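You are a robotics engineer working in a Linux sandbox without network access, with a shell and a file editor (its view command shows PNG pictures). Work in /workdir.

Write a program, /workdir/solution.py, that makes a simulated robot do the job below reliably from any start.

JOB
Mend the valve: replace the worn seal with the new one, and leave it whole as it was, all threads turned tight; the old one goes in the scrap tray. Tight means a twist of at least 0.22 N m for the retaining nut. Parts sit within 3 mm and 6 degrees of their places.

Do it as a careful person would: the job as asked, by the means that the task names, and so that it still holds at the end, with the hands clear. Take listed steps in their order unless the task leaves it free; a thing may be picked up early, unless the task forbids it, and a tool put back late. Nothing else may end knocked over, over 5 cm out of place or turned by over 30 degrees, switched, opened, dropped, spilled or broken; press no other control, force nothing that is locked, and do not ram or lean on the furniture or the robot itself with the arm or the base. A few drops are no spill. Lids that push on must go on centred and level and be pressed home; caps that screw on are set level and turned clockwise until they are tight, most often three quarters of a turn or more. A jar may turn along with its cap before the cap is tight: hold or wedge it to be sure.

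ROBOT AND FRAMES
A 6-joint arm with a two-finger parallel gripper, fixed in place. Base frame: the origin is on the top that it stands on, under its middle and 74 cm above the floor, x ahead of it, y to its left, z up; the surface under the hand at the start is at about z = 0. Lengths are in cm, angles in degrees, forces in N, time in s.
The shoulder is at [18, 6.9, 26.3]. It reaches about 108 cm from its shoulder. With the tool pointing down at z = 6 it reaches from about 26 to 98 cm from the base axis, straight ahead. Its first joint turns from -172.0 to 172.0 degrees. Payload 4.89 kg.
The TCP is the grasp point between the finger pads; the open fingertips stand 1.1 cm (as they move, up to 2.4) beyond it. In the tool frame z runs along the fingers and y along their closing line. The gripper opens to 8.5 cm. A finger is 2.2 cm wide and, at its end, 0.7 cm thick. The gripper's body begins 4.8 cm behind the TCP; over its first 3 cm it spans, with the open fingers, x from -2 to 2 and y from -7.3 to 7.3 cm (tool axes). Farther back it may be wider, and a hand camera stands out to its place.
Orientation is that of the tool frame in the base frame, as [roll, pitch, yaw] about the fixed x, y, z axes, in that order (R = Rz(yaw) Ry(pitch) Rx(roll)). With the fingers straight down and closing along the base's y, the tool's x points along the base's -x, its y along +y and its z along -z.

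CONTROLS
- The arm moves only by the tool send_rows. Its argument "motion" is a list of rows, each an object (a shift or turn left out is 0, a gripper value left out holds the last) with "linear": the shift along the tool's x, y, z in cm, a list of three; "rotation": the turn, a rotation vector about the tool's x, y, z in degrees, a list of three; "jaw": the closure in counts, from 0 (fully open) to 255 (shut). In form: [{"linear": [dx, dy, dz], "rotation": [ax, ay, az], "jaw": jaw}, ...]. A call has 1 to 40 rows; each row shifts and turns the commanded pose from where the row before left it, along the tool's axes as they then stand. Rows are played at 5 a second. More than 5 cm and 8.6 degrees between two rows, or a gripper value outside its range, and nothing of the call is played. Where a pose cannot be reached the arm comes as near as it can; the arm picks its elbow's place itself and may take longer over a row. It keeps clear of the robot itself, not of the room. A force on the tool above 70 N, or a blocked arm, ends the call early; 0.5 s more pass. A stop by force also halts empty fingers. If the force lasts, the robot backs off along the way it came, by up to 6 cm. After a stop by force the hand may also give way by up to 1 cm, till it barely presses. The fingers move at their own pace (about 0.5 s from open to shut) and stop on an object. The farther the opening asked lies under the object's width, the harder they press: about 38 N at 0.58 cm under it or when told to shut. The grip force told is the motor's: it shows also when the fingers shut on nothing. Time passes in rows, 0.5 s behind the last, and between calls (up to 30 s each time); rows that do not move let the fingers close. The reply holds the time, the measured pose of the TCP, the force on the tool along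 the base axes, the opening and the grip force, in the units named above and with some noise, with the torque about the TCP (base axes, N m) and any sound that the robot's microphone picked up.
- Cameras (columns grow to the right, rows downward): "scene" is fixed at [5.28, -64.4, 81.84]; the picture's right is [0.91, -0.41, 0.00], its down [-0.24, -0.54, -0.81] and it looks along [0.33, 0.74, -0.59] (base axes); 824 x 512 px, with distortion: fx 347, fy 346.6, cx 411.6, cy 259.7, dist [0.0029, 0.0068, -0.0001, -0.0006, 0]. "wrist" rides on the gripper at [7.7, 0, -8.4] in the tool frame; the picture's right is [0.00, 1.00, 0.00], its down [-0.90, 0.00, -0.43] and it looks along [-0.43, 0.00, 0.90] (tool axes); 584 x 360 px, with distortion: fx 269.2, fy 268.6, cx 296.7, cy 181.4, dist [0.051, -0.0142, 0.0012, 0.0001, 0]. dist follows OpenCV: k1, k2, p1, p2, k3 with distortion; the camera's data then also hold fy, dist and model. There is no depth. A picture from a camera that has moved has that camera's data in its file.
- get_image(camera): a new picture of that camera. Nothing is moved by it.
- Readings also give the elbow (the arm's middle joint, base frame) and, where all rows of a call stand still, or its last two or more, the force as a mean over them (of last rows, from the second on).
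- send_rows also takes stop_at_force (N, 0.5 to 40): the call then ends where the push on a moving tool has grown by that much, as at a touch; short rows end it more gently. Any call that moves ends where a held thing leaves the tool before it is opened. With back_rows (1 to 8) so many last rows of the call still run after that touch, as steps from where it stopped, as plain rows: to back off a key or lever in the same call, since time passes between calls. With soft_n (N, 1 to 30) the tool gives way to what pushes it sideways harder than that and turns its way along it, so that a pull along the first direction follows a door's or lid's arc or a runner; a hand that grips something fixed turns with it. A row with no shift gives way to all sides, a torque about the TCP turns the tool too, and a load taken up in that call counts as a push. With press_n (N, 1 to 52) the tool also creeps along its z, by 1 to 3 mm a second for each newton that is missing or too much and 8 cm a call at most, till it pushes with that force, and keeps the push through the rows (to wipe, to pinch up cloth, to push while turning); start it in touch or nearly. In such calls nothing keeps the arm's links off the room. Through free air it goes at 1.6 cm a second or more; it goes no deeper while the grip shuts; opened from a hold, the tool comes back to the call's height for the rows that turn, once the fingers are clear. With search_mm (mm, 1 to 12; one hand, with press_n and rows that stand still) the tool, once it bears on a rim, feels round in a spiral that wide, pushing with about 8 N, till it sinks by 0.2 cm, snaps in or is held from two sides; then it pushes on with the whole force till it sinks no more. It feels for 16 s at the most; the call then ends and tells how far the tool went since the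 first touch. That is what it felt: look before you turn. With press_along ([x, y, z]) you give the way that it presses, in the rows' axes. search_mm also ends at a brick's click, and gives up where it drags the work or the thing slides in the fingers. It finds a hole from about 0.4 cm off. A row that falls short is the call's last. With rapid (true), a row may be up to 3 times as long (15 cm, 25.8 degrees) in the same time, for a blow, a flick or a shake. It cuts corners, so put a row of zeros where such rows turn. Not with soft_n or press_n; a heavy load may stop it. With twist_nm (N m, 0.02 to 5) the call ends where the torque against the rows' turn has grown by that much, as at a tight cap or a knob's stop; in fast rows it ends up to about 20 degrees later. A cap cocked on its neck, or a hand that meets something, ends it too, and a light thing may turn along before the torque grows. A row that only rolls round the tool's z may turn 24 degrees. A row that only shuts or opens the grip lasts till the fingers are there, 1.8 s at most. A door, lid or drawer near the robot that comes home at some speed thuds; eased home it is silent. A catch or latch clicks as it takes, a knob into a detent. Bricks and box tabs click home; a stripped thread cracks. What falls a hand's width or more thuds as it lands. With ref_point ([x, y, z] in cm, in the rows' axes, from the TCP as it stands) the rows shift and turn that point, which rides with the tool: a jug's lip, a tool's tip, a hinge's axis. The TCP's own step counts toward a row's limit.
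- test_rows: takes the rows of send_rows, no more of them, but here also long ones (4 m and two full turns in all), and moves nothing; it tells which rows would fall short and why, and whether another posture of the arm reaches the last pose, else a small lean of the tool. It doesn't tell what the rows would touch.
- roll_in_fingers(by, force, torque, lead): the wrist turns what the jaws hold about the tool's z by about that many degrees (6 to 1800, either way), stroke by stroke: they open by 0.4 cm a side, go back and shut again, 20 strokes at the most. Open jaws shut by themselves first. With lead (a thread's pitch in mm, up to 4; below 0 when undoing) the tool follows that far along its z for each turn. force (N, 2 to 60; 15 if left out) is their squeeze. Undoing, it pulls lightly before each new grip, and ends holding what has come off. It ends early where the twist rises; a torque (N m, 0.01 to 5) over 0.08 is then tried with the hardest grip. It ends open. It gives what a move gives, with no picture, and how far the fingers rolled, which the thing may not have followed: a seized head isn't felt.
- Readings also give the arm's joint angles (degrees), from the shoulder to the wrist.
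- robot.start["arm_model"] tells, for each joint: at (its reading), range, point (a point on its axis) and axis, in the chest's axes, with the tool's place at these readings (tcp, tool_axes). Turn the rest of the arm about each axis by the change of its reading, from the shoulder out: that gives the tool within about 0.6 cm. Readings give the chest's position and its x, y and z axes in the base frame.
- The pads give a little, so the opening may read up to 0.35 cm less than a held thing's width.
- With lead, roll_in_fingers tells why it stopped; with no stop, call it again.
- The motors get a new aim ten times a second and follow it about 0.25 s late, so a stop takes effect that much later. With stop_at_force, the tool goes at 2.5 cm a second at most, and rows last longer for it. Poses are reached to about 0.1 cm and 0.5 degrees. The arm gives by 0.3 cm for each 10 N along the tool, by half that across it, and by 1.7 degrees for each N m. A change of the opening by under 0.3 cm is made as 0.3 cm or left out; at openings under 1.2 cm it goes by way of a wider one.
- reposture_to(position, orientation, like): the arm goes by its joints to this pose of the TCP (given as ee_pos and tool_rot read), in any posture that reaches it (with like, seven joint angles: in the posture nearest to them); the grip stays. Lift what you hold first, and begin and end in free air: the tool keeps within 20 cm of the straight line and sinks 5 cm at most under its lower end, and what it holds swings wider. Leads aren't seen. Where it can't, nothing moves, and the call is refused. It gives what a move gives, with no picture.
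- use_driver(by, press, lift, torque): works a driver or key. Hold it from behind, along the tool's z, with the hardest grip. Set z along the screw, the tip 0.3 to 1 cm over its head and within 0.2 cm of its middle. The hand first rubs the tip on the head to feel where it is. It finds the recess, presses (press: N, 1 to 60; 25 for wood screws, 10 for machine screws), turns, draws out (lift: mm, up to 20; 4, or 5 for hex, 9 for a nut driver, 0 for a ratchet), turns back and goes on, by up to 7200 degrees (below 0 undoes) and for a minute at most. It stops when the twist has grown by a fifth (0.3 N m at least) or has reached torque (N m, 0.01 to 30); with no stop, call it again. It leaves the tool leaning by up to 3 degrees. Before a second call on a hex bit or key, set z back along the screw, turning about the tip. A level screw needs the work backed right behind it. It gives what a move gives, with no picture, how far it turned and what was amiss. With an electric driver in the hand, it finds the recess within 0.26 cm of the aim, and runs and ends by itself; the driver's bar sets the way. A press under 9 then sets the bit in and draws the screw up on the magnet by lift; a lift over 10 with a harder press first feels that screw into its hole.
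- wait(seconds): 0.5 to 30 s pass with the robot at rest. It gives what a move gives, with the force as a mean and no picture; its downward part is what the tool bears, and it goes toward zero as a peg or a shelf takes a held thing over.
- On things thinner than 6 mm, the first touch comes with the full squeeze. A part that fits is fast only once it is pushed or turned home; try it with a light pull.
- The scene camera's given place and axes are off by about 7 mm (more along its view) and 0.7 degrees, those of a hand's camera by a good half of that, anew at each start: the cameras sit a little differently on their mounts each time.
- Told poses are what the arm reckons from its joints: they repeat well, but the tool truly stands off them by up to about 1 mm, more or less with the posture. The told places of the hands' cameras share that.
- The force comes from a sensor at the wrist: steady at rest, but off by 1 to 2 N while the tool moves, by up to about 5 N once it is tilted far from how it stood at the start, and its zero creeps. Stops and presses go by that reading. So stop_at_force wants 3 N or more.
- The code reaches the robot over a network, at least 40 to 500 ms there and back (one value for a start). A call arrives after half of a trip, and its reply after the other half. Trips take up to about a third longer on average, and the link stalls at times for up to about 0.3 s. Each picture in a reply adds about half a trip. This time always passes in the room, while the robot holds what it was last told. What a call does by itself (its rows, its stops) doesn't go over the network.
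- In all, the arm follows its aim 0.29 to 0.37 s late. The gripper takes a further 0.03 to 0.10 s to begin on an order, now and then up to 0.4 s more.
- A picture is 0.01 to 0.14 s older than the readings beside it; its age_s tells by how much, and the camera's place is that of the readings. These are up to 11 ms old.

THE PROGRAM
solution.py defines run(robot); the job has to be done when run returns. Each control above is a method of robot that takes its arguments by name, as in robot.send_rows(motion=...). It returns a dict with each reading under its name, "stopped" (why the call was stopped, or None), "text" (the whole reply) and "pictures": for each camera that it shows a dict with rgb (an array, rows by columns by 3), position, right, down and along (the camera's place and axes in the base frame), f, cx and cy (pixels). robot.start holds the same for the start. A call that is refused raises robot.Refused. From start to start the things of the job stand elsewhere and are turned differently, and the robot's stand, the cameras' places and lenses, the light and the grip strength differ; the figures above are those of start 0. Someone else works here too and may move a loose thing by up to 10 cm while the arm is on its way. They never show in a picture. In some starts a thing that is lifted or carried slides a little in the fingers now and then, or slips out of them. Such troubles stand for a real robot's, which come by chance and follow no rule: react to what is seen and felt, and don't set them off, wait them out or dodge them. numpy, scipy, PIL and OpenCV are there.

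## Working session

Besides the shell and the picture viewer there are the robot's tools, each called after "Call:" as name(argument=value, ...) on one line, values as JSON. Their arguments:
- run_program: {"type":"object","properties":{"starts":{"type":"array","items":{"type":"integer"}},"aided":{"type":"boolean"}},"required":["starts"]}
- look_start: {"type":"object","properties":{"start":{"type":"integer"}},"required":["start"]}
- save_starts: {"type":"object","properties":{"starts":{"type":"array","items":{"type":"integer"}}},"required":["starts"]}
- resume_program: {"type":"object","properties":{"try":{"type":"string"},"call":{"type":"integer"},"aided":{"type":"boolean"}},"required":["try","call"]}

Start 0 reads:
clock: 0.0
ee_pos: [40.98, -33.79, 48.05]
tool_rot: [-180.0, 0.0, 180.0]
contact_force: [-0.2, 0.1, 0.1]
ft_torque: [-0.02, -0.03, 0.0]
grip_width: 8.52
grip_force: 0.1
joint angles: [-60.0, -3.1, 0.0, 87.9, 84.9, 90.0, -60.1]
elbow: [5.48, 2.3, 68.71]
chest position: [0.01, -0.01, 26.29]
chest axes: [[1.0, 0.0, 0.0], [0.0, 1.0, 0.0], [0.0, 0.0, 1.0]]
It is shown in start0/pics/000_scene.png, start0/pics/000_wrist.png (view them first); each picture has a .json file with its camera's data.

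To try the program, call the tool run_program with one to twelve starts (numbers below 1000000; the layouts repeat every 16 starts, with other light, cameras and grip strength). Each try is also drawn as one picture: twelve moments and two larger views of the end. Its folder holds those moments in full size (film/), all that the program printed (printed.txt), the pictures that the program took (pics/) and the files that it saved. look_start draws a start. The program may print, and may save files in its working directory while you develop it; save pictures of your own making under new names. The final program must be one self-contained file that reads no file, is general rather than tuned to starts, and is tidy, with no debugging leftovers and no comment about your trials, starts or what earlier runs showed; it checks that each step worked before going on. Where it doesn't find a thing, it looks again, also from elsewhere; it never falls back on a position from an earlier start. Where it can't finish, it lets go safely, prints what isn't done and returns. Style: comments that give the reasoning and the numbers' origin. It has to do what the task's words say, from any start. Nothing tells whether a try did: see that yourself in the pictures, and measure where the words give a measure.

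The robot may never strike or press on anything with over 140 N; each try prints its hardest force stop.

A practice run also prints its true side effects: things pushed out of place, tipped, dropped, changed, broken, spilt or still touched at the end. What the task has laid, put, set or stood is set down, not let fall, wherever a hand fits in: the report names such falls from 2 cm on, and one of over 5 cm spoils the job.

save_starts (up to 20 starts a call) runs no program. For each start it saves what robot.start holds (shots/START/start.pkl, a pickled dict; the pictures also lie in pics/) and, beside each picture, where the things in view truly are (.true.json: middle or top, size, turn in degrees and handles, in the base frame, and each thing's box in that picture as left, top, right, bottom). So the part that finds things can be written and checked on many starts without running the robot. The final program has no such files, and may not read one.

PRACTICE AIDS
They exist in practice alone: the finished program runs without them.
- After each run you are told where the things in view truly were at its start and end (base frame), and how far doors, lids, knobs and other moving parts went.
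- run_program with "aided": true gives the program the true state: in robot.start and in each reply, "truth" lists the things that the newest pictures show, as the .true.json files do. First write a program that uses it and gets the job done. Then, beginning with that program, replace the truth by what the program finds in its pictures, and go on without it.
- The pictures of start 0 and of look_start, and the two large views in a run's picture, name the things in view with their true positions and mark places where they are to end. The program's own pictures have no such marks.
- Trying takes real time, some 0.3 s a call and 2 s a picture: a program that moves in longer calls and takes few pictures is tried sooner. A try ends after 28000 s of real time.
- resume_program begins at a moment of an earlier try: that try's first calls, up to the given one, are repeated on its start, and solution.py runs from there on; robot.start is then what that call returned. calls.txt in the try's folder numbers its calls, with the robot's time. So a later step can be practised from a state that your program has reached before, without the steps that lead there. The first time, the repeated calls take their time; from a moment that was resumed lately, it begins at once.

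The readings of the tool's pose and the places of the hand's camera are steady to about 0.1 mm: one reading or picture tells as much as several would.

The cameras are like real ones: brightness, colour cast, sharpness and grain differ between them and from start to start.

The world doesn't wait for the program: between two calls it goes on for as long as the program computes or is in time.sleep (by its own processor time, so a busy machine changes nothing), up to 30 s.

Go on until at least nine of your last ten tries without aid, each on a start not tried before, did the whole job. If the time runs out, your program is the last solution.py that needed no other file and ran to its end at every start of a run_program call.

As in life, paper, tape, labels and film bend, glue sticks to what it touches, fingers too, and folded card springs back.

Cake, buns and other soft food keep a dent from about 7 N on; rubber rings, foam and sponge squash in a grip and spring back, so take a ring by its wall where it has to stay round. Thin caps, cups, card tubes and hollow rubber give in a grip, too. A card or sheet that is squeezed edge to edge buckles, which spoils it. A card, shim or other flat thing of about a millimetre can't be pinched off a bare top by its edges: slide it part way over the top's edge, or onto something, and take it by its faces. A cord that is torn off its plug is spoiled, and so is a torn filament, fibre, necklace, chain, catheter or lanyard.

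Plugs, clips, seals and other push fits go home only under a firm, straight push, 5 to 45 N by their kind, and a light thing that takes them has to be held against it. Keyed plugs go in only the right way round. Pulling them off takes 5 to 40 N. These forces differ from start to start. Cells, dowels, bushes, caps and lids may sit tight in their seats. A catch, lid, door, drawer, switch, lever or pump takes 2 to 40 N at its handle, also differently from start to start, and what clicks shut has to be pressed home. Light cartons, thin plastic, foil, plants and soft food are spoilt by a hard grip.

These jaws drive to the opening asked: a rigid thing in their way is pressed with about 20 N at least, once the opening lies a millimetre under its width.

```bash
cd /workdir; ls -laR . | head -50; cat start0/pics/*.json; nproc; free -g; python3 -c "import cv2, numpy, scipy; print(cv2.__version__, numpy.__version__, scipy.__version__)"
```

```text
.:
total 16
drwxr-xr-x  4 agent agent 4096 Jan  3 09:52 .
drwxr-xr-x 22 root  root  4096 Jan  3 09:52 ..
drwxr-xr-x  2 agent agent 4096 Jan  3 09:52 pics
drwxr-xr-x  3 agent agent 4096 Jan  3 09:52 start0

./pics:
total 8
drwxr-xr-x 2 agent agent 4096 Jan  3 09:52 .
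drwxr-xr-x 4 agent agent 4096 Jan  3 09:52 ..

./start0:
total 12
drwxr-xr-x 3 agent agent 4096 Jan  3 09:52 .
drwxr-xr-x 4 agent agent 4096 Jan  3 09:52 ..
drwxr-xr-x 2 agent agent 4096 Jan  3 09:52 pics

./start0/pics:
total 848
drwxr-xr-x 2 agent agent   4096 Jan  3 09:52 .
drwxr-xr-x 3 agent agent   4096 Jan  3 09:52 ..
-rw-r--r-- 1 agent agent    272 Jan  1  1970 000_scene.json
-rw-r--r-- 1 agent agent 541599 Jan  1  1970 000_scene.png
-rw-r--r-- 1 agent agent    271 Jan  1  1970 000_wrist.json
-rw-r--r-- 1 agent agent 304004 Jan  1  1970 000_wrist.png
{"position": [5.28, -64.4, 81.84], "right": [0.9107, -0.4131, 0.0], "down": [-0.2437, -0.5371, -0.8075], "along": [0.3336, 0.7354, -0.5898], "f": 347.0, "cx": 411.6, "cy": 259.7, "fy": 346.6, "dist": [0.0029, 0.0068, -0.0001, -0.0006, 0], "model": "radial", "age_s": 0.05}{"position": [33.29, -33.85, 56.56], "right": [-0.0007, 1.0, -0.0014], "down": [0.9024, 0.0012, 0.4309], "along": [0.4309, -0.001, -0.9024], "f": 269.2, "cx": 296.7, "cy": 181.4, "fy": 268.6, "dist": [0.051, -0.0142, 0.0012, 0.0001, 0], "model": "radial", "age_s": 0.028}2
               total        used        free      shared  buff/cache   available
Mem:               3           0           3           0           0           3
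Swap:              0           0           0
4.12.0 2.3.5 1.16.1
```

View /workdir/start0/pics/000_scene.png

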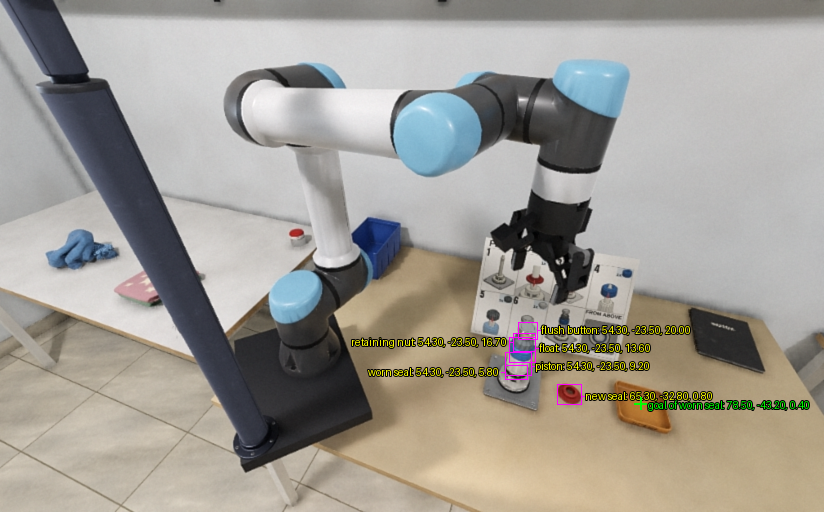

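View /workdir/start0/pics/000_wrist.png

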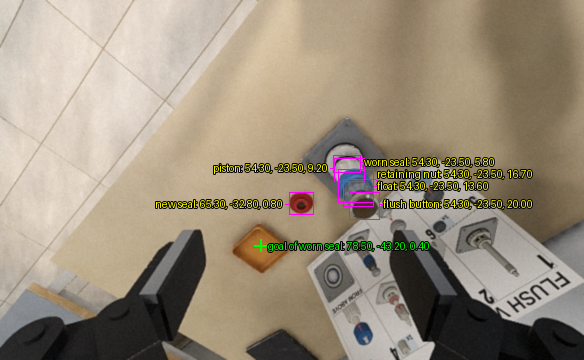

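Call:
save_starts(starts=[0,1,2,3,4,5,6,7,8,9,10,11,12,13,14,15])

```text
shots/0: start.pkl, pics/000_scene.true.json, pics/000_wrist.true.json
shots/1: start.pkl, pics/000_scene.true.json, pics/000_wrist.true.json
shots/2: start.pkl, pics/000_scene.true.json, pics/000_wrist.true.json
shots/3: start.pkl, pics/000_scene.true.json, pics/000_wrist.true.json
shots/4: start.pkl, pics/000_scene.true.json, pics/000_wrist.true.json
shots/5: start.pkl, pics/000_scene.true.json, pics/000_wrist.true.json
shots/6: start.pkl, pics/000_scene.true.json, pics/000_wrist.true.json
shots/7: start.pkl, pics/000_scene.true.json, pics/000_wrist.true.json
shots/8: start.pkl, pics/000_scene.true.json, pics/000_wrist.true.json
shots/9: start.pkl, pics/000_scene.true.json, pics/000_wrist.true.json
shots/10: start.pkl, pics/000_scene.true.json, pics/000_wrist.true.json
shots/11: start.pkl, pics/000_scene.true.json, pics/000_wrist.true.json
shots/12: start.pkl, pics/000_scene.true.json, pics/000_wrist.true.json
shots/13: start.pkl, pics/000_scene.true.json, pics/000_wrist.true.json
shots/14: start.pkl, pics/000_scene.true.json, pics/000_wrist.true.json
shots/15: start.pkl, pics/000_scene.true.json, pics/000_wrist.true.json
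```

```bash
cd /workdir; ls -R shots/0; cat shots/0/pics/*.true.json; python3 -c "
import pickle
d=pickle.load(open('shots/0/start.pkl','rb'))
for k,v in d.items():
    if k=='pictures':
        for c,p in v.items():
            print(c,{a:(b if a!='rgb' else b.shape) for a,b in p.items()})
    else: print(k,':',v)
"
```

```text
shots/0:
pics
start.pkl

shots/0/pics:
000_scene.json
000_scene.png
000_scene.true.json
000_wrist.json
000_wrist.png
000_wrist.true.json
{"time_s": 0.0, "things": [{"name": "new seal", "centre": [65.3, -32.8, 0.8], "size": [5.8, 5.8, 1.6], "yaw": 51.0, "tilt": 0, "foot_top_z": [0.0, 1.6], "box": [557, 384, 581, 404]}, {"name": "piston", "centre": [54.3, -23.5, 9.2], "size": [5.8, 5.8, 5.2], "yaw": -45.0, "tilt": 0, "foot_top_z": [6.6, 11.8], "box": [505, 352, 531, 375]}, {"name": "float", "centre": [54.3, -23.5, 13.6], "size": [5.8, 5.8, 3.6], "yaw": -45.0, "tilt": 0, "foot_top_z": [11.8, 15.4], "box": [509, 337, 535, 362]}, {"name": "retaining nut", "centre": [54.3, -23.5, 16.7], "size": [4.8, 4.8, 2.7], "yaw": -45.0, "tilt": 0, "foot_top_z": [15.4, 18.1], "box": [513, 333, 535, 351]}, {"name": "flush button", "centre": [54.3, -23.5, 20.0], "size": [4.4, 4.4, 2.5], "yaw": -45.0, "tilt": 0, "foot_top_z": [18.8, 21.3], "box": [518, 322, 537, 339]}, {"name": "worn seal", "centre": [54.3, -23.5, 5.8], "size": [5.8, 5.8, 1.6], "yaw": -45.0, "tilt": 0, "foot_top_z": [5.0, 6.6], "box": [505, 365, 527, 379]}, {"name": "valve scrap", "top": [78.5, -43.2, 0.4], "size": [10.4, 10.4], "yaw": -44.0}]}{"time_s": 0.0, "things": [{"name": "new seal", "centre": [65.3, -32.8, 0.8], "size": [5.8, 5.8, 1.6], "yaw": 51.0, "tilt": 0, "foot_top_z": [0.0, 1.6], "box": [289, 192, 313, 214]}, {"name": "piston", "centre": [54.3, -23.5, 9.2], "size": [5.8, 5.8, 5.2], "yaw":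 -45.0, "tilt": 0, "foot_top_z": [6.6, 11.8], "box": [334, 158, 364, 181]}, {"name": "float", "centre": [54.3, -23.5, 13.6], "size": [5.8, 5.8, 3.6], "yaw": -45.0, "tilt": 0, "foot_top_z": [11.8, 15.4], "box": [338, 169, 373, 202]}, {"name": "retaining nut", "centre": [54.3, -23.5, 16.7], "size": [4.8, 4.8, 2.7], "yaw": -45.0, "tilt": 0, "foot_top_z": [15.4, 18.1], "box": [343, 179, 373, 206]}, {"name": "flush button", "centre": [54.3, -23.5, 20.0], "size": [4.4, 4.4, 2.5], "yaw": -45.0, "tilt": 0, "foot_top_z": [18.8, 21.3], "box": [349, 192, 379, 219]}, {"name": "worn seal", "centre": [54.3, -23.5, 5.8], "size": [5.8, 5.8, 1.6], "yaw": -45.0, "tilt": 0, "foot_top_z": [5.0, 6.6], "box": [333, 155, 360, 172]}, {"name": "valve scrap", "top": [78.5, -43.2, 0.4], "size": [10.4, 10.4], "yaw": -44.0}]}stopped : None
text : clock: 0.0
ee_pos: [40.98, -33.79, 48.05]
tool_rot: [-180.0, 0.0, 180.0]
contact_force: [-0.2, 0.1, 0.1]
ft_torque: [-0.02, -0.03, 0.0]
grip_width: 8.52
grip_force: 0.1
joint angles: [-60.0, -3.1, 0.0, 87.9, 84.9, 90.0, -60.1]
elbow: [5.48, 2.3, 68.71]
chest position: [0.01, -0.01, 26.29]
chest axes: [[1.0, 0.0, 0.0], [0.0, 1.0, 0.0], [0.0, 0.0, 1.0]]
clock : 0.0
ee_pos : [40.98, -33.79, 48.05]
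tool_rot : [-180.0, 0.0, 180.0]
contact_force : [-0.2, 0.1, 0.1]
ft_torque : [-0.02, -0.03, 0.0]
grip_width : 8.52
grip_force : 0.1
joint angles : [-60.0, -3.1, 0.0, 87.9, 84.9, 90.0, -60.1]
elbow : [5.48, 2.3, 68.71]
chest position : [0.01, -0.01, 26.29]
chest axes : [[1.0, 0.0, 0.0], [0.0, 1.0, 0.0], [0.0, 0.0, 1.0]]
scene {'position': array([  5.28, -64.4 ,  81.84]), 'right': array([ 0.9107, -0.4131,  0.    ]), 'down': array([-0.2437, -0.5371, -0.8075]), 'along': array([ 0.3336,  0.7354, -0.5898]), 'f': 347.0, 'cx': 411.6, 'cy': 259.7, 'fy': 346.6, 'dist': array([ 0.0029,  0.0068, -0.0001, -0.0006,  0.    ]), 'model': 'radial', 'age_s': 0.05, 'rgb': (512, 824, 3)}
wrist {'position': array([ 33.29, -33.85,  56.56]), 'right': array([-7.0e-04,  1.0e+00, -1.4e-03]), 'down': array([0.9024, 0.0012, 0.4309]), 'along': array([ 0.4309, -0.001 , -0.9024]), 'f': 269.2, 'cx': 296.7, 'cy': 181.4, 'fy': 268.6, 'dist': array([ 0.051 , -0.0142,  0.0012,  0.0001,  0.    ]), 'model': 'radial', 'age_s': 0.028, 'rgb': (360, 584, 3)}
arm_model : {'at': [-60.03, -3.1, 0.0, 87.94, 84.86, 89.97, -60.08], 'range': [[-170.0, 170.0], [-95.0, 112.0], [0.0, 0.0], [2.0, 164.0], [-66.0, 273.0], [-170.0, 170.0], [-175.0, 175.0]], 'point': [[6.0, 0.0, 0.0], [17.96, 6.89, 0.0], [17.96, 6.89, 0.0], [5.46, 2.34, 42.44], [24.96, -31.48, 45.96], [35.96, -25.14, 45.96], [40.96, -33.8, 35.96]], 'axis': [[0.0, 0.0, 1.0], [0.8663, 0.4995, 0.0], [0.0, 0.0, 0.0], [0.8663, 0.4995, 0.0], [-0.8663, -0.4995, 0.0], [-0.4995, 0.8663, -0.0002], [0.0005, 0.0, -1.0]], 'slides': [False, False, False, False, False, False, False], 'tcp': [40.97, -33.8, 21.76], 'tool_axes': [[-1.0, -0.0007, -0.0005], [-0.0007, 1.0, 0.0], [0.0005, 0.0, -1.0]]}
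```

```bash
cd /workdir; cat > sheet.py <<'E'
import sys
from PIL import Image
def sheet(files,out,cols,scale=1.0,crop=None):
    ims=[Image.open(f).convert('RGB') for f in files]
    if crop: ims=[i.crop(crop) for i in ims]
    w,h=ims[0].size; w=int(w*scale);h=int(h*scale)
    rows=(len(ims)+cols-1)//cols
    S=Image.new('RGB',(w*cols,h*rows))
    for k,i in enumerate(ims): S.paste(i.resize((w,h),Image.LANCZOS),((k%cols)*w,(k//cols)*h))
    S.save(out)
if __name__=='__main__':
    sheet(sys.argv[4:],sys.argv[1],int(sys.argv[2]),float(sys.argv[3]))
E
mkdir -p v; python3 sheet.py v/sc0.png 2 1 shots/{0,1,2,3,4,5}/pics/000_scene.png; python3 sheet.py v/sc1.png 3 0.8 shots/{6,7,8,9,10,11,12,13,14,15}/pics/000_scene.png; python3 sheet.py v/wr.png 4 0.8 shots/{0,1,2,3,4,5,6,7,8,9,10,11,12,13,14,15}/pics/000_wrist.png
python3 -c "
import pickle,json
for s in range(16):
    d=pickle.load(open(f'shots/{s}/start.pkl','rb'))
    print(s,d['ee_pos'],d['tool_rot'],d['joint angles'],d['chest position'],d['pictures']['scene']['position'],d['pictures']['scene']['rgb'].shape,d['pictures']['wrist']['rgb'].shape, d['pictures']['wrist']['f'])
    t=json.load(open(f'shots/{s}/pics/000_scene.true.json'))
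    for x in t['things']: print('    ',{k:v for k,v in x.items() if k not in('box','tilt')})
"
```

```text
0 [40.98, -33.79, 48.05] [-180.0, 0.0, 180.0] [-60.0, -3.1, 0.0, 87.9, 84.9, 90.0, -60.1] [0.01, -0.01, 26.29] [  5.28 -64.4   81.84] (512, 824, 3) (360, 584, 3) 269.2
     {'name': 'new seal', 'centre': [65.3, -32.8, 0.8], 'size': [5.8, 5.8, 1.6], 'yaw': 51.0, 'foot_top_z': [0.0, 1.6]}
     {'name': 'piston', 'centre': [54.3, -23.5, 9.2], 'size': [5.8, 5.8, 5.2], 'yaw': -45.0, 'foot_top_z': [6.6, 11.8]}
     {'name': 'float', 'centre': [54.3, -23.5, 13.6], 'size': [5.8, 5.8, 3.6], 'yaw': -45.0, 'foot_top_z': [11.8, 15.4]}
     {'name': 'retaining nut', 'centre': [54.3, -23.5, 16.7], 'size': [4.8, 4.8, 2.7], 'yaw': -45.0, 'foot_top_z': [15.4, 18.1]}
     {'name': 'flush button', 'centre': [54.3, -23.5, 20.0], 'size': [4.4, 4.4, 2.5], 'yaw': -45.0, 'foot_top_z': [18.8, 21.3]}
     {'name': 'worn seal', 'centre': [54.3, -23.5, 5.8], 'size': [5.8, 5.8, 1.6], 'yaw': -45.0, 'foot_top_z': [5.0, 6.6]}
     {'name': 'valve scrap', 'top': [78.5, -43.2, 0.4], 'size': [10.4, 10.4], 'yaw': -44.0}
1 [44.13, 26.92, 48.28] [180.0, 0.0, 179.9] [18.6, -5.8, 0.0, 90.1, 84.3, 90.0, 18.6] [0.0, 0.0, 26.29] [ 22.47 -64.36  66.14] (512, 824, 3) (360, 584, 3) 269.2
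     {'name': 'new seal', 'centre': [72.7, 1.6, 0.8], 'size': [5.8, 5.8, 1.6], 'yaw': 11.0, 'foot_top_z': [0.0, 1.6]}
     {'name': 'piston', 'centre': [55.0, 6.8, 9.2], 'size': [5.8, 5.8, 5.2], 'yaw': 0.0, 'foot_top_z': [6.6, 11.8]}
     {'name': 'float', 'centre': [55.0, 6.8, 13.6], 'size': [5.8, 5.8, 3.6], 'yaw': 0.0, 'foot_top_z': [11.8, 15.4]}
     {'name': 'retaining nut', 'centre': [55.0, 6.8, 16.7], 'size': [4.8, 4.8, 2.7], 'yaw': 0.0, 'foot_top_z': [15.4, 18.1]}
     {'name': 'flush button', 'centre': [55.0, 6.8, 20.0], 'size': [4.4, 4.4, 2.5], 'yaw': 0.0, 'foot_top_z': [18.8, 21.3]}
     {'name': 'worn seal', 'centre': [55.0, 6.8, 5.8], 'size': [5.8, 5.8, 1.6], 'yaw': 0.0, 'foot_top_z': [5.0, 6.6]}
     {'name': 'valve scrap', 'top': [85.0, 13.6, 0.4], 'size': [10.4, 10.4], 'yaw': -25.0}
2 [32.42, 38.48, 48.91] [179.9, 0.0, 180.0] [38.8, -5.7, 0.0, 89.1, 83.4, 89.9, 38.9] [-0.01, -0.0, 26.31] [ 40.2  -64.29  65.97] (512, 824, 3) (360, 584, 3) 269.2
     {'name': 'new seal', 'centre': [73.9, 3.7, 0.8], 'size': [5.8, 5.8, 1.6], 'yaw': -126.0, 'foot_top_z': [0.0, 1.6]}
     {'name': 'piston', 'centre': [55.0, 6.8, 9.2], 'size': [5.8, 5.8, 5.2], 'yaw': 0.0, 'foot_top_z': [6.6, 11.8]}
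     {'name': 'float', 'centre': [55.0, 6.8, 13.6], 'size': [5.8, 5.8, 3.6], 'yaw': 0.0, 'foot_top_z': [11.8, 15.4]}
     {'name': 'retaining nut', 'centre': [55.0, 6.8, 16.7], 'size': [4.8, 4.8, 2.7], 'yaw': 0.0, 'foot_top_z': [15.4, 18.1]}
     {'name': 'flush button', 'centre': [55.0, 6.8, 20.0], 'size': [4.4, 4.4, 2.5], 'yaw': 0.0, 'foot_top_z': [18.8, 21.3]}
     {'name': 'worn seal', 'centre': [55.0, 6.8, 5.8], 'size': [5.8, 5.8, 1.6], 'yaw': 0.0, 'foot_top_z': [5.0, 6.6]}
     {'name': 'valve scrap', 'top': [90.5, 6.6, 0.4], 'size': [10.4, 10.4], 'yaw': 16.0}
3 [51.67, 19.5, 39.76] [179.9, 0.0, -179.9] [7.4, -1.5, 0.0, 98.6, 97.1, 89.9, 7.4] [0.0, 0.01, 26.29] [  5.47 -49.45  65.95] (512, 824, 3) (360, 584, 3) 269.2
     {'name': 'new seal', 'centre': [76.8, 4.2, 0.8], 'size': [5.8, 5.8, 1.6], 'yaw': -28.0, 'foot_top_z': [0.0, 1.6]}
     {'name': 'piston', 'centre': [55.0, -3.2, 9.2], 'size': [5.8, 5.8, 5.2], 'yaw': 0.0, 'foot_top_z': [6.6, 11.8]}
     {'name': 'float', 'centre': [55.0, -3.2, 13.6], 'size': [5.8, 5.8, 3.6], 'yaw': 0.0, 'foot_top_z': [11.8, 15.4]}
     {'name': 'retaining nut', 'centre': [55.0, -3.2, 16.7], 'size': [4.8, 4.8, 2.7], 'yaw': 0.0, 'foot_top_z': [15.4, 18.1]}
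     {'name': 'flush button', 'centre': [55.0, -3.2, 20.0], 'size': [4.4, 4.4, 2.5], 'yaw': 0.0, 'foot_top_z': [18.8, 21.3]}
     {'name': 'worn seal', 'centre': [55.0, -3.2, 5.8], 'size': [5.8, 5.8, 1.6], 'yaw': 0.0, 'foot_top_z': [5.0, 6.6]}
     {'name': 'valve scrap', 'top': [83.3, -13.2, 0.4], 'size': [10.4, 10.4], 'yaw': 5.0}
     {'name': 'leaflet', 'centre': [56.2, 28.4, 13.3], 'size': [42.0, 19.3, 26.5], 'yaw': 12.0, 'foot_top_z': [0.0, 26.5]}
4 [46.48, -3.07, 44.94] [180.0, 0.0, 180.0] [-23.6, -14.8, 0.0, 102.2, 87.4, 90.0, -23.6] [0.0, -0.01, 26.32] [ 40.44 -64.44  65.92] (512, 824, 3) (360, 584, 3) 269.2
     {'name': 'new seal', 'centre': [62.9, 2.4, 0.8], 'size': [5.8, 5.8, 1.6], 'yaw': -66.0, 'foot_top_z': [0.0, 1.6]}
     {'name': 'piston', 'centre': [50.0, -3.2, 9.2], 'size': [5.8, 5.8, 5.2], 'yaw': 0.0, 'foot_top_z': [6.6, 11.8]}
     {'name': 'float', 'centre': [50.0, -3.2, 13.6], 'size': [5.8, 5.8, 3.6], 'yaw': 0.0, 'foot_top_z': [11.8, 15.4]}
     {'name': 'retaining nut', 'centre': [50.0, -3.2, 16.7], 'size': [4.8, 4.8, 2.7], 'yaw': 0.0, 'foot_top_z': [15.4, 18.1]}
     {'name': 'flush button', 'centre': [50.0, -3.2, 20.0], 'size': [4.4, 4.4, 2.5], 'yaw': 0.0, 'foot_top_z': [18.8, 21.3]}
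     {'name': 'worn seal', 'centre': [50.0, -3.2, 5.8], 'size': [5.8, 5.8, 1.6], 'yaw': 0.0, 'foot_top_z': [5.0, 6.6]}
     {'name': 'valve scrap', 'top': [75.2, -15.3, 0.4], 'size': [10.4, 10.4], 'yaw': -7.0}
5 [45.1, -13.48, 41.73] [179.9, 0.0, -180.0] [-38.0, -13.6, 0.0, 106.0, 92.4, 90.0, -38.0] [0.02, -0.0, 26.28] [ 40.59 -64.68  65.87] (512, 824, 3) (360, 584, 3) 269.2
     {'name': 'new seal', 'centre': [67.9, -8.6, 0.8], 'size': [5.8, 5.8, 1.6], 'yaw': -121.0, 'foot_top_z': [0.0, 1.6]}
     {'name': 'piston', 'centre': [50.0, -3.2, 9.2], 'size': [5.8, 5.8, 5.2], 'yaw': 0.0, 'foot_top_z': [6.6, 11.8]}
     {'name': 'float', 'centre': [50.0, -3.2, 13.6], 'size': [5.8, 5.8, 3.6], 'yaw': 0.0, 'foot_top_z': [11.8, 15.4]}
     {'name': 'retaining nut', 'centre': [50.0, -3.2, 16.7], 'size': [4.8, 4.8, 2.7], 'yaw': 0.0, 'foot_top_z': [15.4, 18.1]}
     {'name': 'flush button', 'centre': [50.0, -3.2, 20.0], 'size': [4.4, 4.4, 2.5], 'yaw': 0.0, 'foot_top_z': [18.8, 21.3]}
     {'name': 'worn seal', 'centre': [50.0, -3.2, 5.8], 'size': [5.8, 5.8, 1.6], 'yaw': 0.0, 'foot_top_z': [5.0, 6.6]}
     {'name': 'valve scrap', 'top': [83.8, -6.3, 0.4], 'size': [10.4, 10.4], 'yaw': -2.0}
6 [21.93, 55.75, 39.74] [180.0, 0.1, 180.0] [60.7, 10.1, 0.0, 86.1, 96.2, 90.1, 60.7] [0.01, 0.0, 26.31] [39.78 64.68 65.6 ] (512, 824, 3) (360, 584, 3) 269.2
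     {'name': 'new seal', 'centre': [29.4, 52.2, 0.8], 'size': [5.8, 5.8, 1.6], 'yaw': 117.0, 'foot_top_z': [0.0, 1.6]}
     {'name': 'piston', 'centre': [23.5, 40.2, 9.2], 'size': [5.8, 5.8, 5.2], 'yaw': 45.0, 'foot_top_z': [6.6, 11.8]}
     {'name': 'float', 'centre': [23.5, 40.2, 13.6], 'size': [5.8, 5.8, 3.6], 'yaw': 45.0, 'foot_top_z': [11.8, 15.4]}
     {'name': 'retaining nut', 'centre': [23.5, 40.2, 16.7], 'size': [4.8, 4.8, 2.7], 'yaw': 45.0, 'foot_top_z': [15.4, 18.1]}
     {'name': 'flush button', 'centre': [23.5, 40.2, 20.0], 'size': [4.4, 4.4, 2.5], 'yaw': 45.0, 'foot_top_z': [18.8, 21.3]}
     {'name': 'worn seal', 'centre': [23.5, 40.2, 5.8], 'size': [5.8, 5.8, 1.6], 'yaw': 45.0, 'foot_top_z': [5.0, 6.6]}
     {'name': 'valve scrap', 'top': [49.7, 53.5, 0.4], 'size': [10.4, 10.4], 'yaw': 50.0}
     {'name': 'leaflet', 'centre': [4.0, 64.8, 13.3], 'size': [42.0, 19.3, 26.5], 'yaw': 30.0, 'foot_top_z': [0.0, 26.5]}
7 [53.9, 19.45, 46.58] [-180.0, 0.0, -179.9] [7.0, 1.1, 0.0, 86.0, 87.1, 90.0, 7.0] [0.01, -0.0, 26.28] [  5.02 -64.21  66.11] (512, 824, 3) (360, 584, 3) 269.2
     {'name': 'new seal', 'centre': [76.1, 5.3, 0.8], 'size': [5.8, 5.8, 1.6], 'yaw': -74.0, 'foot_top_z': [0.0, 1.6]}
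     {'name': 'piston', 'centre': [60.0, 6.8, 9.2], 'size': [5.8, 5.8, 5.2], 'yaw': 0.0, 'foot_top_z': [6.6, 11.8]}
     {'name': 'float', 'centre': [60.0, 6.8, 13.6], 'size': [5.8, 5.8, 3.6], 'yaw': 0.0, 'foot_top_z': [11.8, 15.4]}
     {'name': 'retaining nut', 'centre': [60.0, 6.8, 16.7], 'size': [4.8, 4.8, 2.7], 'yaw': 0.0, 'foot_top_z': [15.4, 18.1]}
     {'name': 'flush button', 'centre': [60.0, 6.8, 20.0], 'size': [4.4, 4.4, 2.5], 'yaw': 0.0, 'foot_top_z': [18.8, 21.3]}
     {'name': 'worn seal', 'centre': [60.0, 6.8, 5.8], 'size': [5.8, 5.8, 1.6], 'yaw': 0.0, 'foot_top_z': [5.0, 6.6]}
     {'name': 'valve scrap', 'top': [91.0, 9.0, 0.4], 'size': [10.4, 10.4], 'yaw': -148.0}
     {'name': 'leaflet', 'centre': [61.1, 31.0, 13.3], 'size': [42.0, 19.3, 26.5], 'yaw': 2.0, 'foot_top_z': [0.0, 26.5]}
8 [59.3, -1.36, 47.46] [180.0, 0.0, 180.0] [-16.0, 3.4, 0.0, 82.3, 85.7, 90.0, -16.0] [0.01, 0.04, 26.32] [ 40.46 -49.74  81.7 ] (512, 824, 3) (360, 584, 3) 269.2
     {'name': 'new seal', 'centre': [74.3, 20.4, 0.8], 'size': [5.8, 5.8, 1.6], 'yaw': -92.0, 'foot_top_z': [0.0, 1.6]}
     {'name': 'piston', 'centre': [60.0, 16.8, 9.2], 'size': [5.8, 5.8, 5.2], 'yaw': 0.0, 'foot_top_z': [6.6, 11.8]}
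     {'name': 'float', 'centre': [60.0, 16.8, 13.6], 'size': [5.8, 5.8, 3.6], 'yaw': 0.0, 'foot_top_z': [11.8, 15.4]}
     {'name': 'retaining nut', 'centre': [60.0, 16.8, 16.7], 'size': [4.8, 4.8, 2.7], 'yaw': 0.0, 'foot_top_z': [15.4, 18.1]}
     {'name': 'flush button', 'centre': [60.0, 16.8, 20.0], 'size': [4.4, 4.4, 2.5], 'yaw': 0.0, 'foot_top_z': [18.8, 21.3]}
     {'name': 'worn seal', 'centre': [60.0, 16.8, 5.8], 'size': [5.8, 5.8, 1.6], 'yaw': 0.0, 'foot_top_z': [5.0, 6.6]}
     {'name': 'valve scrap', 'top': [77.9, 6.2, 0.4], 'size': [10.4, 10.4], 'yaw': 88.0}
9 [59.42, -25.2, 42.55] [180.0, 0.0, -180.0] [-38.3, 11.3, 0.0, 80.4, 91.8, 90.0, -38.3] [0.01, -0.01, 26.3] [ 39.99 -64.28  65.93] (512, 824, 3) (360, 584, 3) 269.2
     {'name': 'new seal', 'centre': [77.9, -1.6, 0.8], 'size': [5.8, 5.8, 1.6], 'yaw': 90.0, 'foot_top_z': [0.0, 1.6]}
     {'name': 'piston', 'centre': [50.0, 6.8, 9.2], 'size': [5.8, 5.8, 5.2], 'yaw': 0.0, 'foot_top_z': [6.6, 11.8]}
     {'name': 'float', 'centre': [50.0, 6.8, 13.6], 'size': [5.8, 5.8, 3.6], 'yaw': 0.0, 'foot_top_z': [11.8, 15.4]}
     {'name': 'retaining nut', 'centre': [50.0, 6.8, 16.7], 'size': [4.8, 4.8, 2.7], 'yaw': 0.0, 'foot_top_z': [15.4, 18.1]}
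     {'name': 'flush button', 'centre': [50.0, 6.8, 20.0], 'size': [4.4, 4.4, 2.5], 'yaw': 0.0, 'foot_top_z': [18.8, 21.3]}
     {'name': 'worn seal', 'centre': [50.0, 6.8, 5.8], 'size': [5.8, 5.8, 1.6], 'yaw': 0.0, 'foot_top_z': [5.0, 6.6]}
     {'name': 'valve scrap', 'top': [67.6, 11.1, 0.4], 'size': [10.4, 10.4], 'yaw': -132.0}
10 [56.52, -27.89, 41.44] [180.0, 0.0, 180.0] [-42.3, 9.5, 0.0, 84.2, 93.8, 90.0, -42.3] [0.01, -0.01, 26.3] [  5.41 -64.88  81.63] (512, 824, 3) (360, 584, 3) 269.2
     {'name': 'new seal', 'centre': [48.6, -40.3, 0.8], 'size': [5.8, 5.8, 1.6], 'yaw': 173.0, 'foot_top_z': [0.0, 1.6]}
     {'name': 'piston', 'centre': [40.2, -30.5, 9.2], 'size': [5.8, 5.8, 5.2], 'yaw': -45.0, 'foot_top_z': [6.6, 11.8]}
     {'name': 'float', 'centre': [40.2, -30.5, 13.6], 'size': [5.8, 5.8, 3.6], 'yaw': -45.0, 'foot_top_z': [11.8, 15.4]}
     {'name': 'retaining nut', 'centre': [40.2, -30.5, 16.7], 'size': [4.8, 4.8, 2.7], 'yaw': -45.0, 'foot_top_z': [15.4, 18.1]}
     {'name': 'flush button', 'centre': [40.2, -30.5, 20.0], 'size': [4.4, 4.4, 2.5], 'yaw': -45.0, 'foot_top_z': [18.8, 21.3]}
     {'name': 'worn seal', 'centre': [40.2, -30.5, 5.8], 'size': [5.8, 5.8, 1.6], 'yaw': -45.0, 'foot_top_z': [5.0, 6.6]}
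     {'name': 'valve scrap', 'top': [62.6, -51.2, 0.4], 'size': [10.4, 10.4], 'yaw': -67.0}
     {'name': 'leaflet', 'centre': [56.0, -6.6, 13.3], 'size': [42.0, 19.3, 26.5], 'yaw': -53.0, 'foot_top_z': [0.0, 26.5]}
11 [39.77, 39.5, 45.55] [-180.0, -0.1, 179.9] [34.5, 1.4, 0.0, 87.1, 88.5, 89.9, 34.6] [0.01, -0.0, 26.3] [ 40.09 -64.21  66.14] (512, 824, 3) (360, 584, 3) 269.2
     {'name': 'new seal', 'centre': [69.0, 13.8, 0.8], 'size': [5.8, 5.8, 1.6], 'yaw': -11.0, 'foot_top_z': [0.0, 1.6]}
     {'name': 'piston', 'centre': [55.0, 6.8, 9.2], 'size': [5.8, 5.8, 5.2], 'yaw': 0.0, 'foot_top_z': [6.6, 11.8]}
     {'name': 'float', 'centre': [55.0, 6.8, 13.6], 'size': [5.8, 5.8, 3.6], 'yaw': 0.0, 'foot_top_z': [11.8, 15.4]}
     {'name': 'retaining nut', 'centre': [55.0, 6.8, 16.7], 'size': [4.8, 4.8, 2.7], 'yaw': 0.0, 'foot_top_z': [15.4, 18.1]}
     {'name': 'flush button', 'centre': [55.0, 6.8, 20.0], 'size': [4.4, 4.4, 2.5], 'yaw': 0.0, 'foot_top_z': [18.8, 21.3]}
     {'name': 'worn seal', 'centre': [55.0, 6.8, 5.8], 'size': [5.8, 5.8, 1.6], 'yaw': 0.0, 'foot_top_z': [5.0, 6.6]}
     {'name': 'valve scrap', 'top': [84.2, 6.4, 0.4], 'size': [10.4, 10.4], 'yaw': -30.0}
     {'name': 'leaflet', 'centre': [59.2, 36.4, 13.3], 'size': [42.0, 19.3, 26.5], 'yaw': 3.0, 'foot_top_z': [0.0, 26.5]}
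12 [55.18, 9.87, 49.2] [-180.0, 0.0, 180.0] [-4.1, -0.8, 0.0, 84.1, 83.3, 90.0, -4.1] [0.01, -0.0, 26.32] [ 40.58 -64.55  65.96] (512, 824, 3) (360, 584, 3) 269.2
     {'name': 'new seal', 'centre': [75.6, -2.1, 0.8], 'size': [5.8, 5.8, 1.6], 'yaw': 150.0, 'foot_top_z': [0.0, 1.6]}
     {'name': 'piston', 'centre': [60.0, -8.2, 9.2], 'size': [5.8, 5.8, 5.2], 'yaw': 0.0, 'foot_top_z': [6.6, 11.8]}
     {'name': 'float', 'centre': [60.0, -8.2, 13.6], 'size': [5.8, 5.8, 3.6], 'yaw': 0.0, 'foot_top_z': [11.8, 15.4]}
     {'name': 'retaining nut', 'centre': [60.0, -8.2, 16.7], 'size': [4.8, 4.8, 2.7], 'yaw': 0.0, 'foot_top_z': [15.4, 18.1]}
     {'name': 'flush button', 'centre': [60.0, -8.2, 20.0], 'size': [4.4, 4.4, 2.5], 'yaw': 0.0, 'foot_top_z': [18.8, 21.3]}
     {'name': 'worn seal', 'centre': [60.0, -8.2, 5.8], 'size': [5.8, 5.8, 1.6], 'yaw': 0.0, 'foot_top_z': [5.0, 6.6]}
     {'name': 'valve scrap', 'top': [78.8, -19.1, 0.4], 'size': [10.4, 10.4], 'yaw': -56.0}
     {'name': 'leaflet', 'centre': [64.9, 18.2, 13.3], 'size': [42.0, 19.3, 26.5], 'yaw': -9.0, 'foot_top_z': [0.0, 26.5]}
13 [32.94, -29.5, 48.99] [-179.9, 0.1, 180.0] [-67.2, -15.2, 0.0, 96.6, 81.5, 90.0, -67.2] [-0.01, 0.01, 26.3] [ 22.52 -64.59  65.84] (512, 824, 3) (360, 584, 3) 269.2
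     {'name': 'new seal', 'centre': [67.7, -9.0, 0.8], 'size': [5.8, 5.8, 1.6], 'yaw': -92.0, 'foot_top_z': [0.0, 1.6]}
     {'name': 'piston', 'centre': [55.0, -8.2, 9.2], 'size': [5.8, 5.8, 5.2], 'yaw': 0.0, 'foot_top_z': [6.6, 11.8]}
     {'name': 'float', 'centre': [55.0, -8.2, 13.6], 'size': [5.8, 5.8, 3.6], 'yaw': 0.0, 'foot_top_z': [11.8, 15.4]}
     {'name': 'retaining nut', 'centre': [55.0, -8.2, 16.7], 'size': [4.8, 4.8, 2.7], 'yaw': 0.0, 'foot_top_z': [15.4, 18.1]}
     {'name': 'flush button', 'centre': [55.0, -8.2, 20.0], 'size': [4.4, 4.4, 2.5], 'yaw': 0.0, 'foot_top_z': [18.8, 21.3]}
     {'name': 'worn seal', 'centre': [55.0, -8.2, 5.8], 'size': [5.8, 5.8, 1.6], 'yaw': 0.0, 'foot_top_z': [5.0, 6.6]}
     {'name': 'valve scrap', 'top': [80.8, -16.1, 0.4], 'size': [10.4, 10.4], 'yaw': 33.0}
14 [45.16, 33.2, 39.09] [-180.0, 0.0, 180.0] [25.1, 1.0, 0.0, 97.1, 98.1, 90.0, 25.1] [-0.01, -0.01, 26.31] [ 40.4  -64.03  65.53] (512, 824, 3) (360, 584, 3) 269.2
     {'name': 'new seal', 'centre': [71.4, -4.8, 0.8], 'size': [5.8, 5.8, 1.6], 'yaw': -20.0, 'foot_top_z': [0.0, 1.6]}
     {'name': 'piston', 'centre': [55.0, -8.2, 9.2], 'size': [5.8, 5.8, 5.2], 'yaw': 0.0, 'foot_top_z': [6.6, 11.8]}
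     {'name': 'float', 'centre': [55.0, -8.2, 13.6], 'size': [5.8, 5.8, 3.6], 'yaw': 0.0, 'foot_top_z': [11.8, 15.4]}
     {'name': 'retaining nut', 'centre': [55.0, -8.2, 16.7], 'size': [4.8, 4.8, 2.7], 'yaw': 0.0, 'foot_top_z': [15.4, 18.1]}
     {'name': 'flush button', 'centre': [55.0, -8.2, 20.0], 'size': [4.4, 4.4, 2.5], 'yaw': 0.0, 'foot_top_z': [18.8, 21.3]}
     {'name': 'worn seal', 'centre': [55.0, -8.2, 5.8], 'size': [5.8, 5.8, 1.6], 'yaw': 0.0, 'foot_top_z': [5.0, 6.6]}
     {'name': 'valve scrap', 'top': [74.8, -17.1, 0.4], 'size': [10.4, 10.4], 'yaw': -159.0}
     {'name': 'leaflet', 'centre': [66.2, 16.2, 13.3], 'size': [42.0, 19.3, 26.5], 'yaw': 8.0, 'foot_top_z': [0.0, 26.5]}
15 [44.17, -3.41, 42.47] [-179.9, 0.1, -180.0] [-25.5, -18.3, 0.0, 108.3, 90.1, 90.0, -25.5] [-0.01, -0.0, 26.3] [ 40.5  -64.46  65.97] (512, 824, 3) (360, 584, 3) 269.2
     {'name': 'new seal', 'centre': [72.8, 0.2, 0.8], 'size': [5.8, 5.8, 1.6], 'yaw': -104.0, 'foot_top_z': [0.0, 1.6]}
     {'name': 'piston', 'centre': [55.0, 1.8, 9.2], 'size': [5.8, 5.8, 5.2], 'yaw': 0.0, 'foot_top_z': [6.6, 11.8]}
     {'name': 'float', 'centre': [55.0, 1.8, 13.6], 'size': [5.8, 5.8, 3.6], 'yaw': 0.0, 'foot_top_z': [11.8, 15.4]}
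     {'name': 'retaining nut', 'centre': [55.0, 1.8, 16.7], 'size': [4.8, 4.8, 2.7], 'yaw': 0.0, 'foot_top_z': [15.4, 18.1]}
     {'name': 'flush button', 'centre': [55.0, 1.8, 20.0], 'size': [4.4, 4.4, 2.5], 'yaw': 0.0, 'foot_top_z': [18.8, 21.3]}
     {'name': 'worn seal', 'centre': [55.0, 1.8, 5.8], 'size': [5.8, 5.8, 1.6], 'yaw': 0.0, 'foot_top_z': [5.0, 6.6]}
     {'name': 'valve scrap', 'top': [90.3, -2.2, 0.4], 'size': [10.4, 10.4], 'yaw': -21.0}
```

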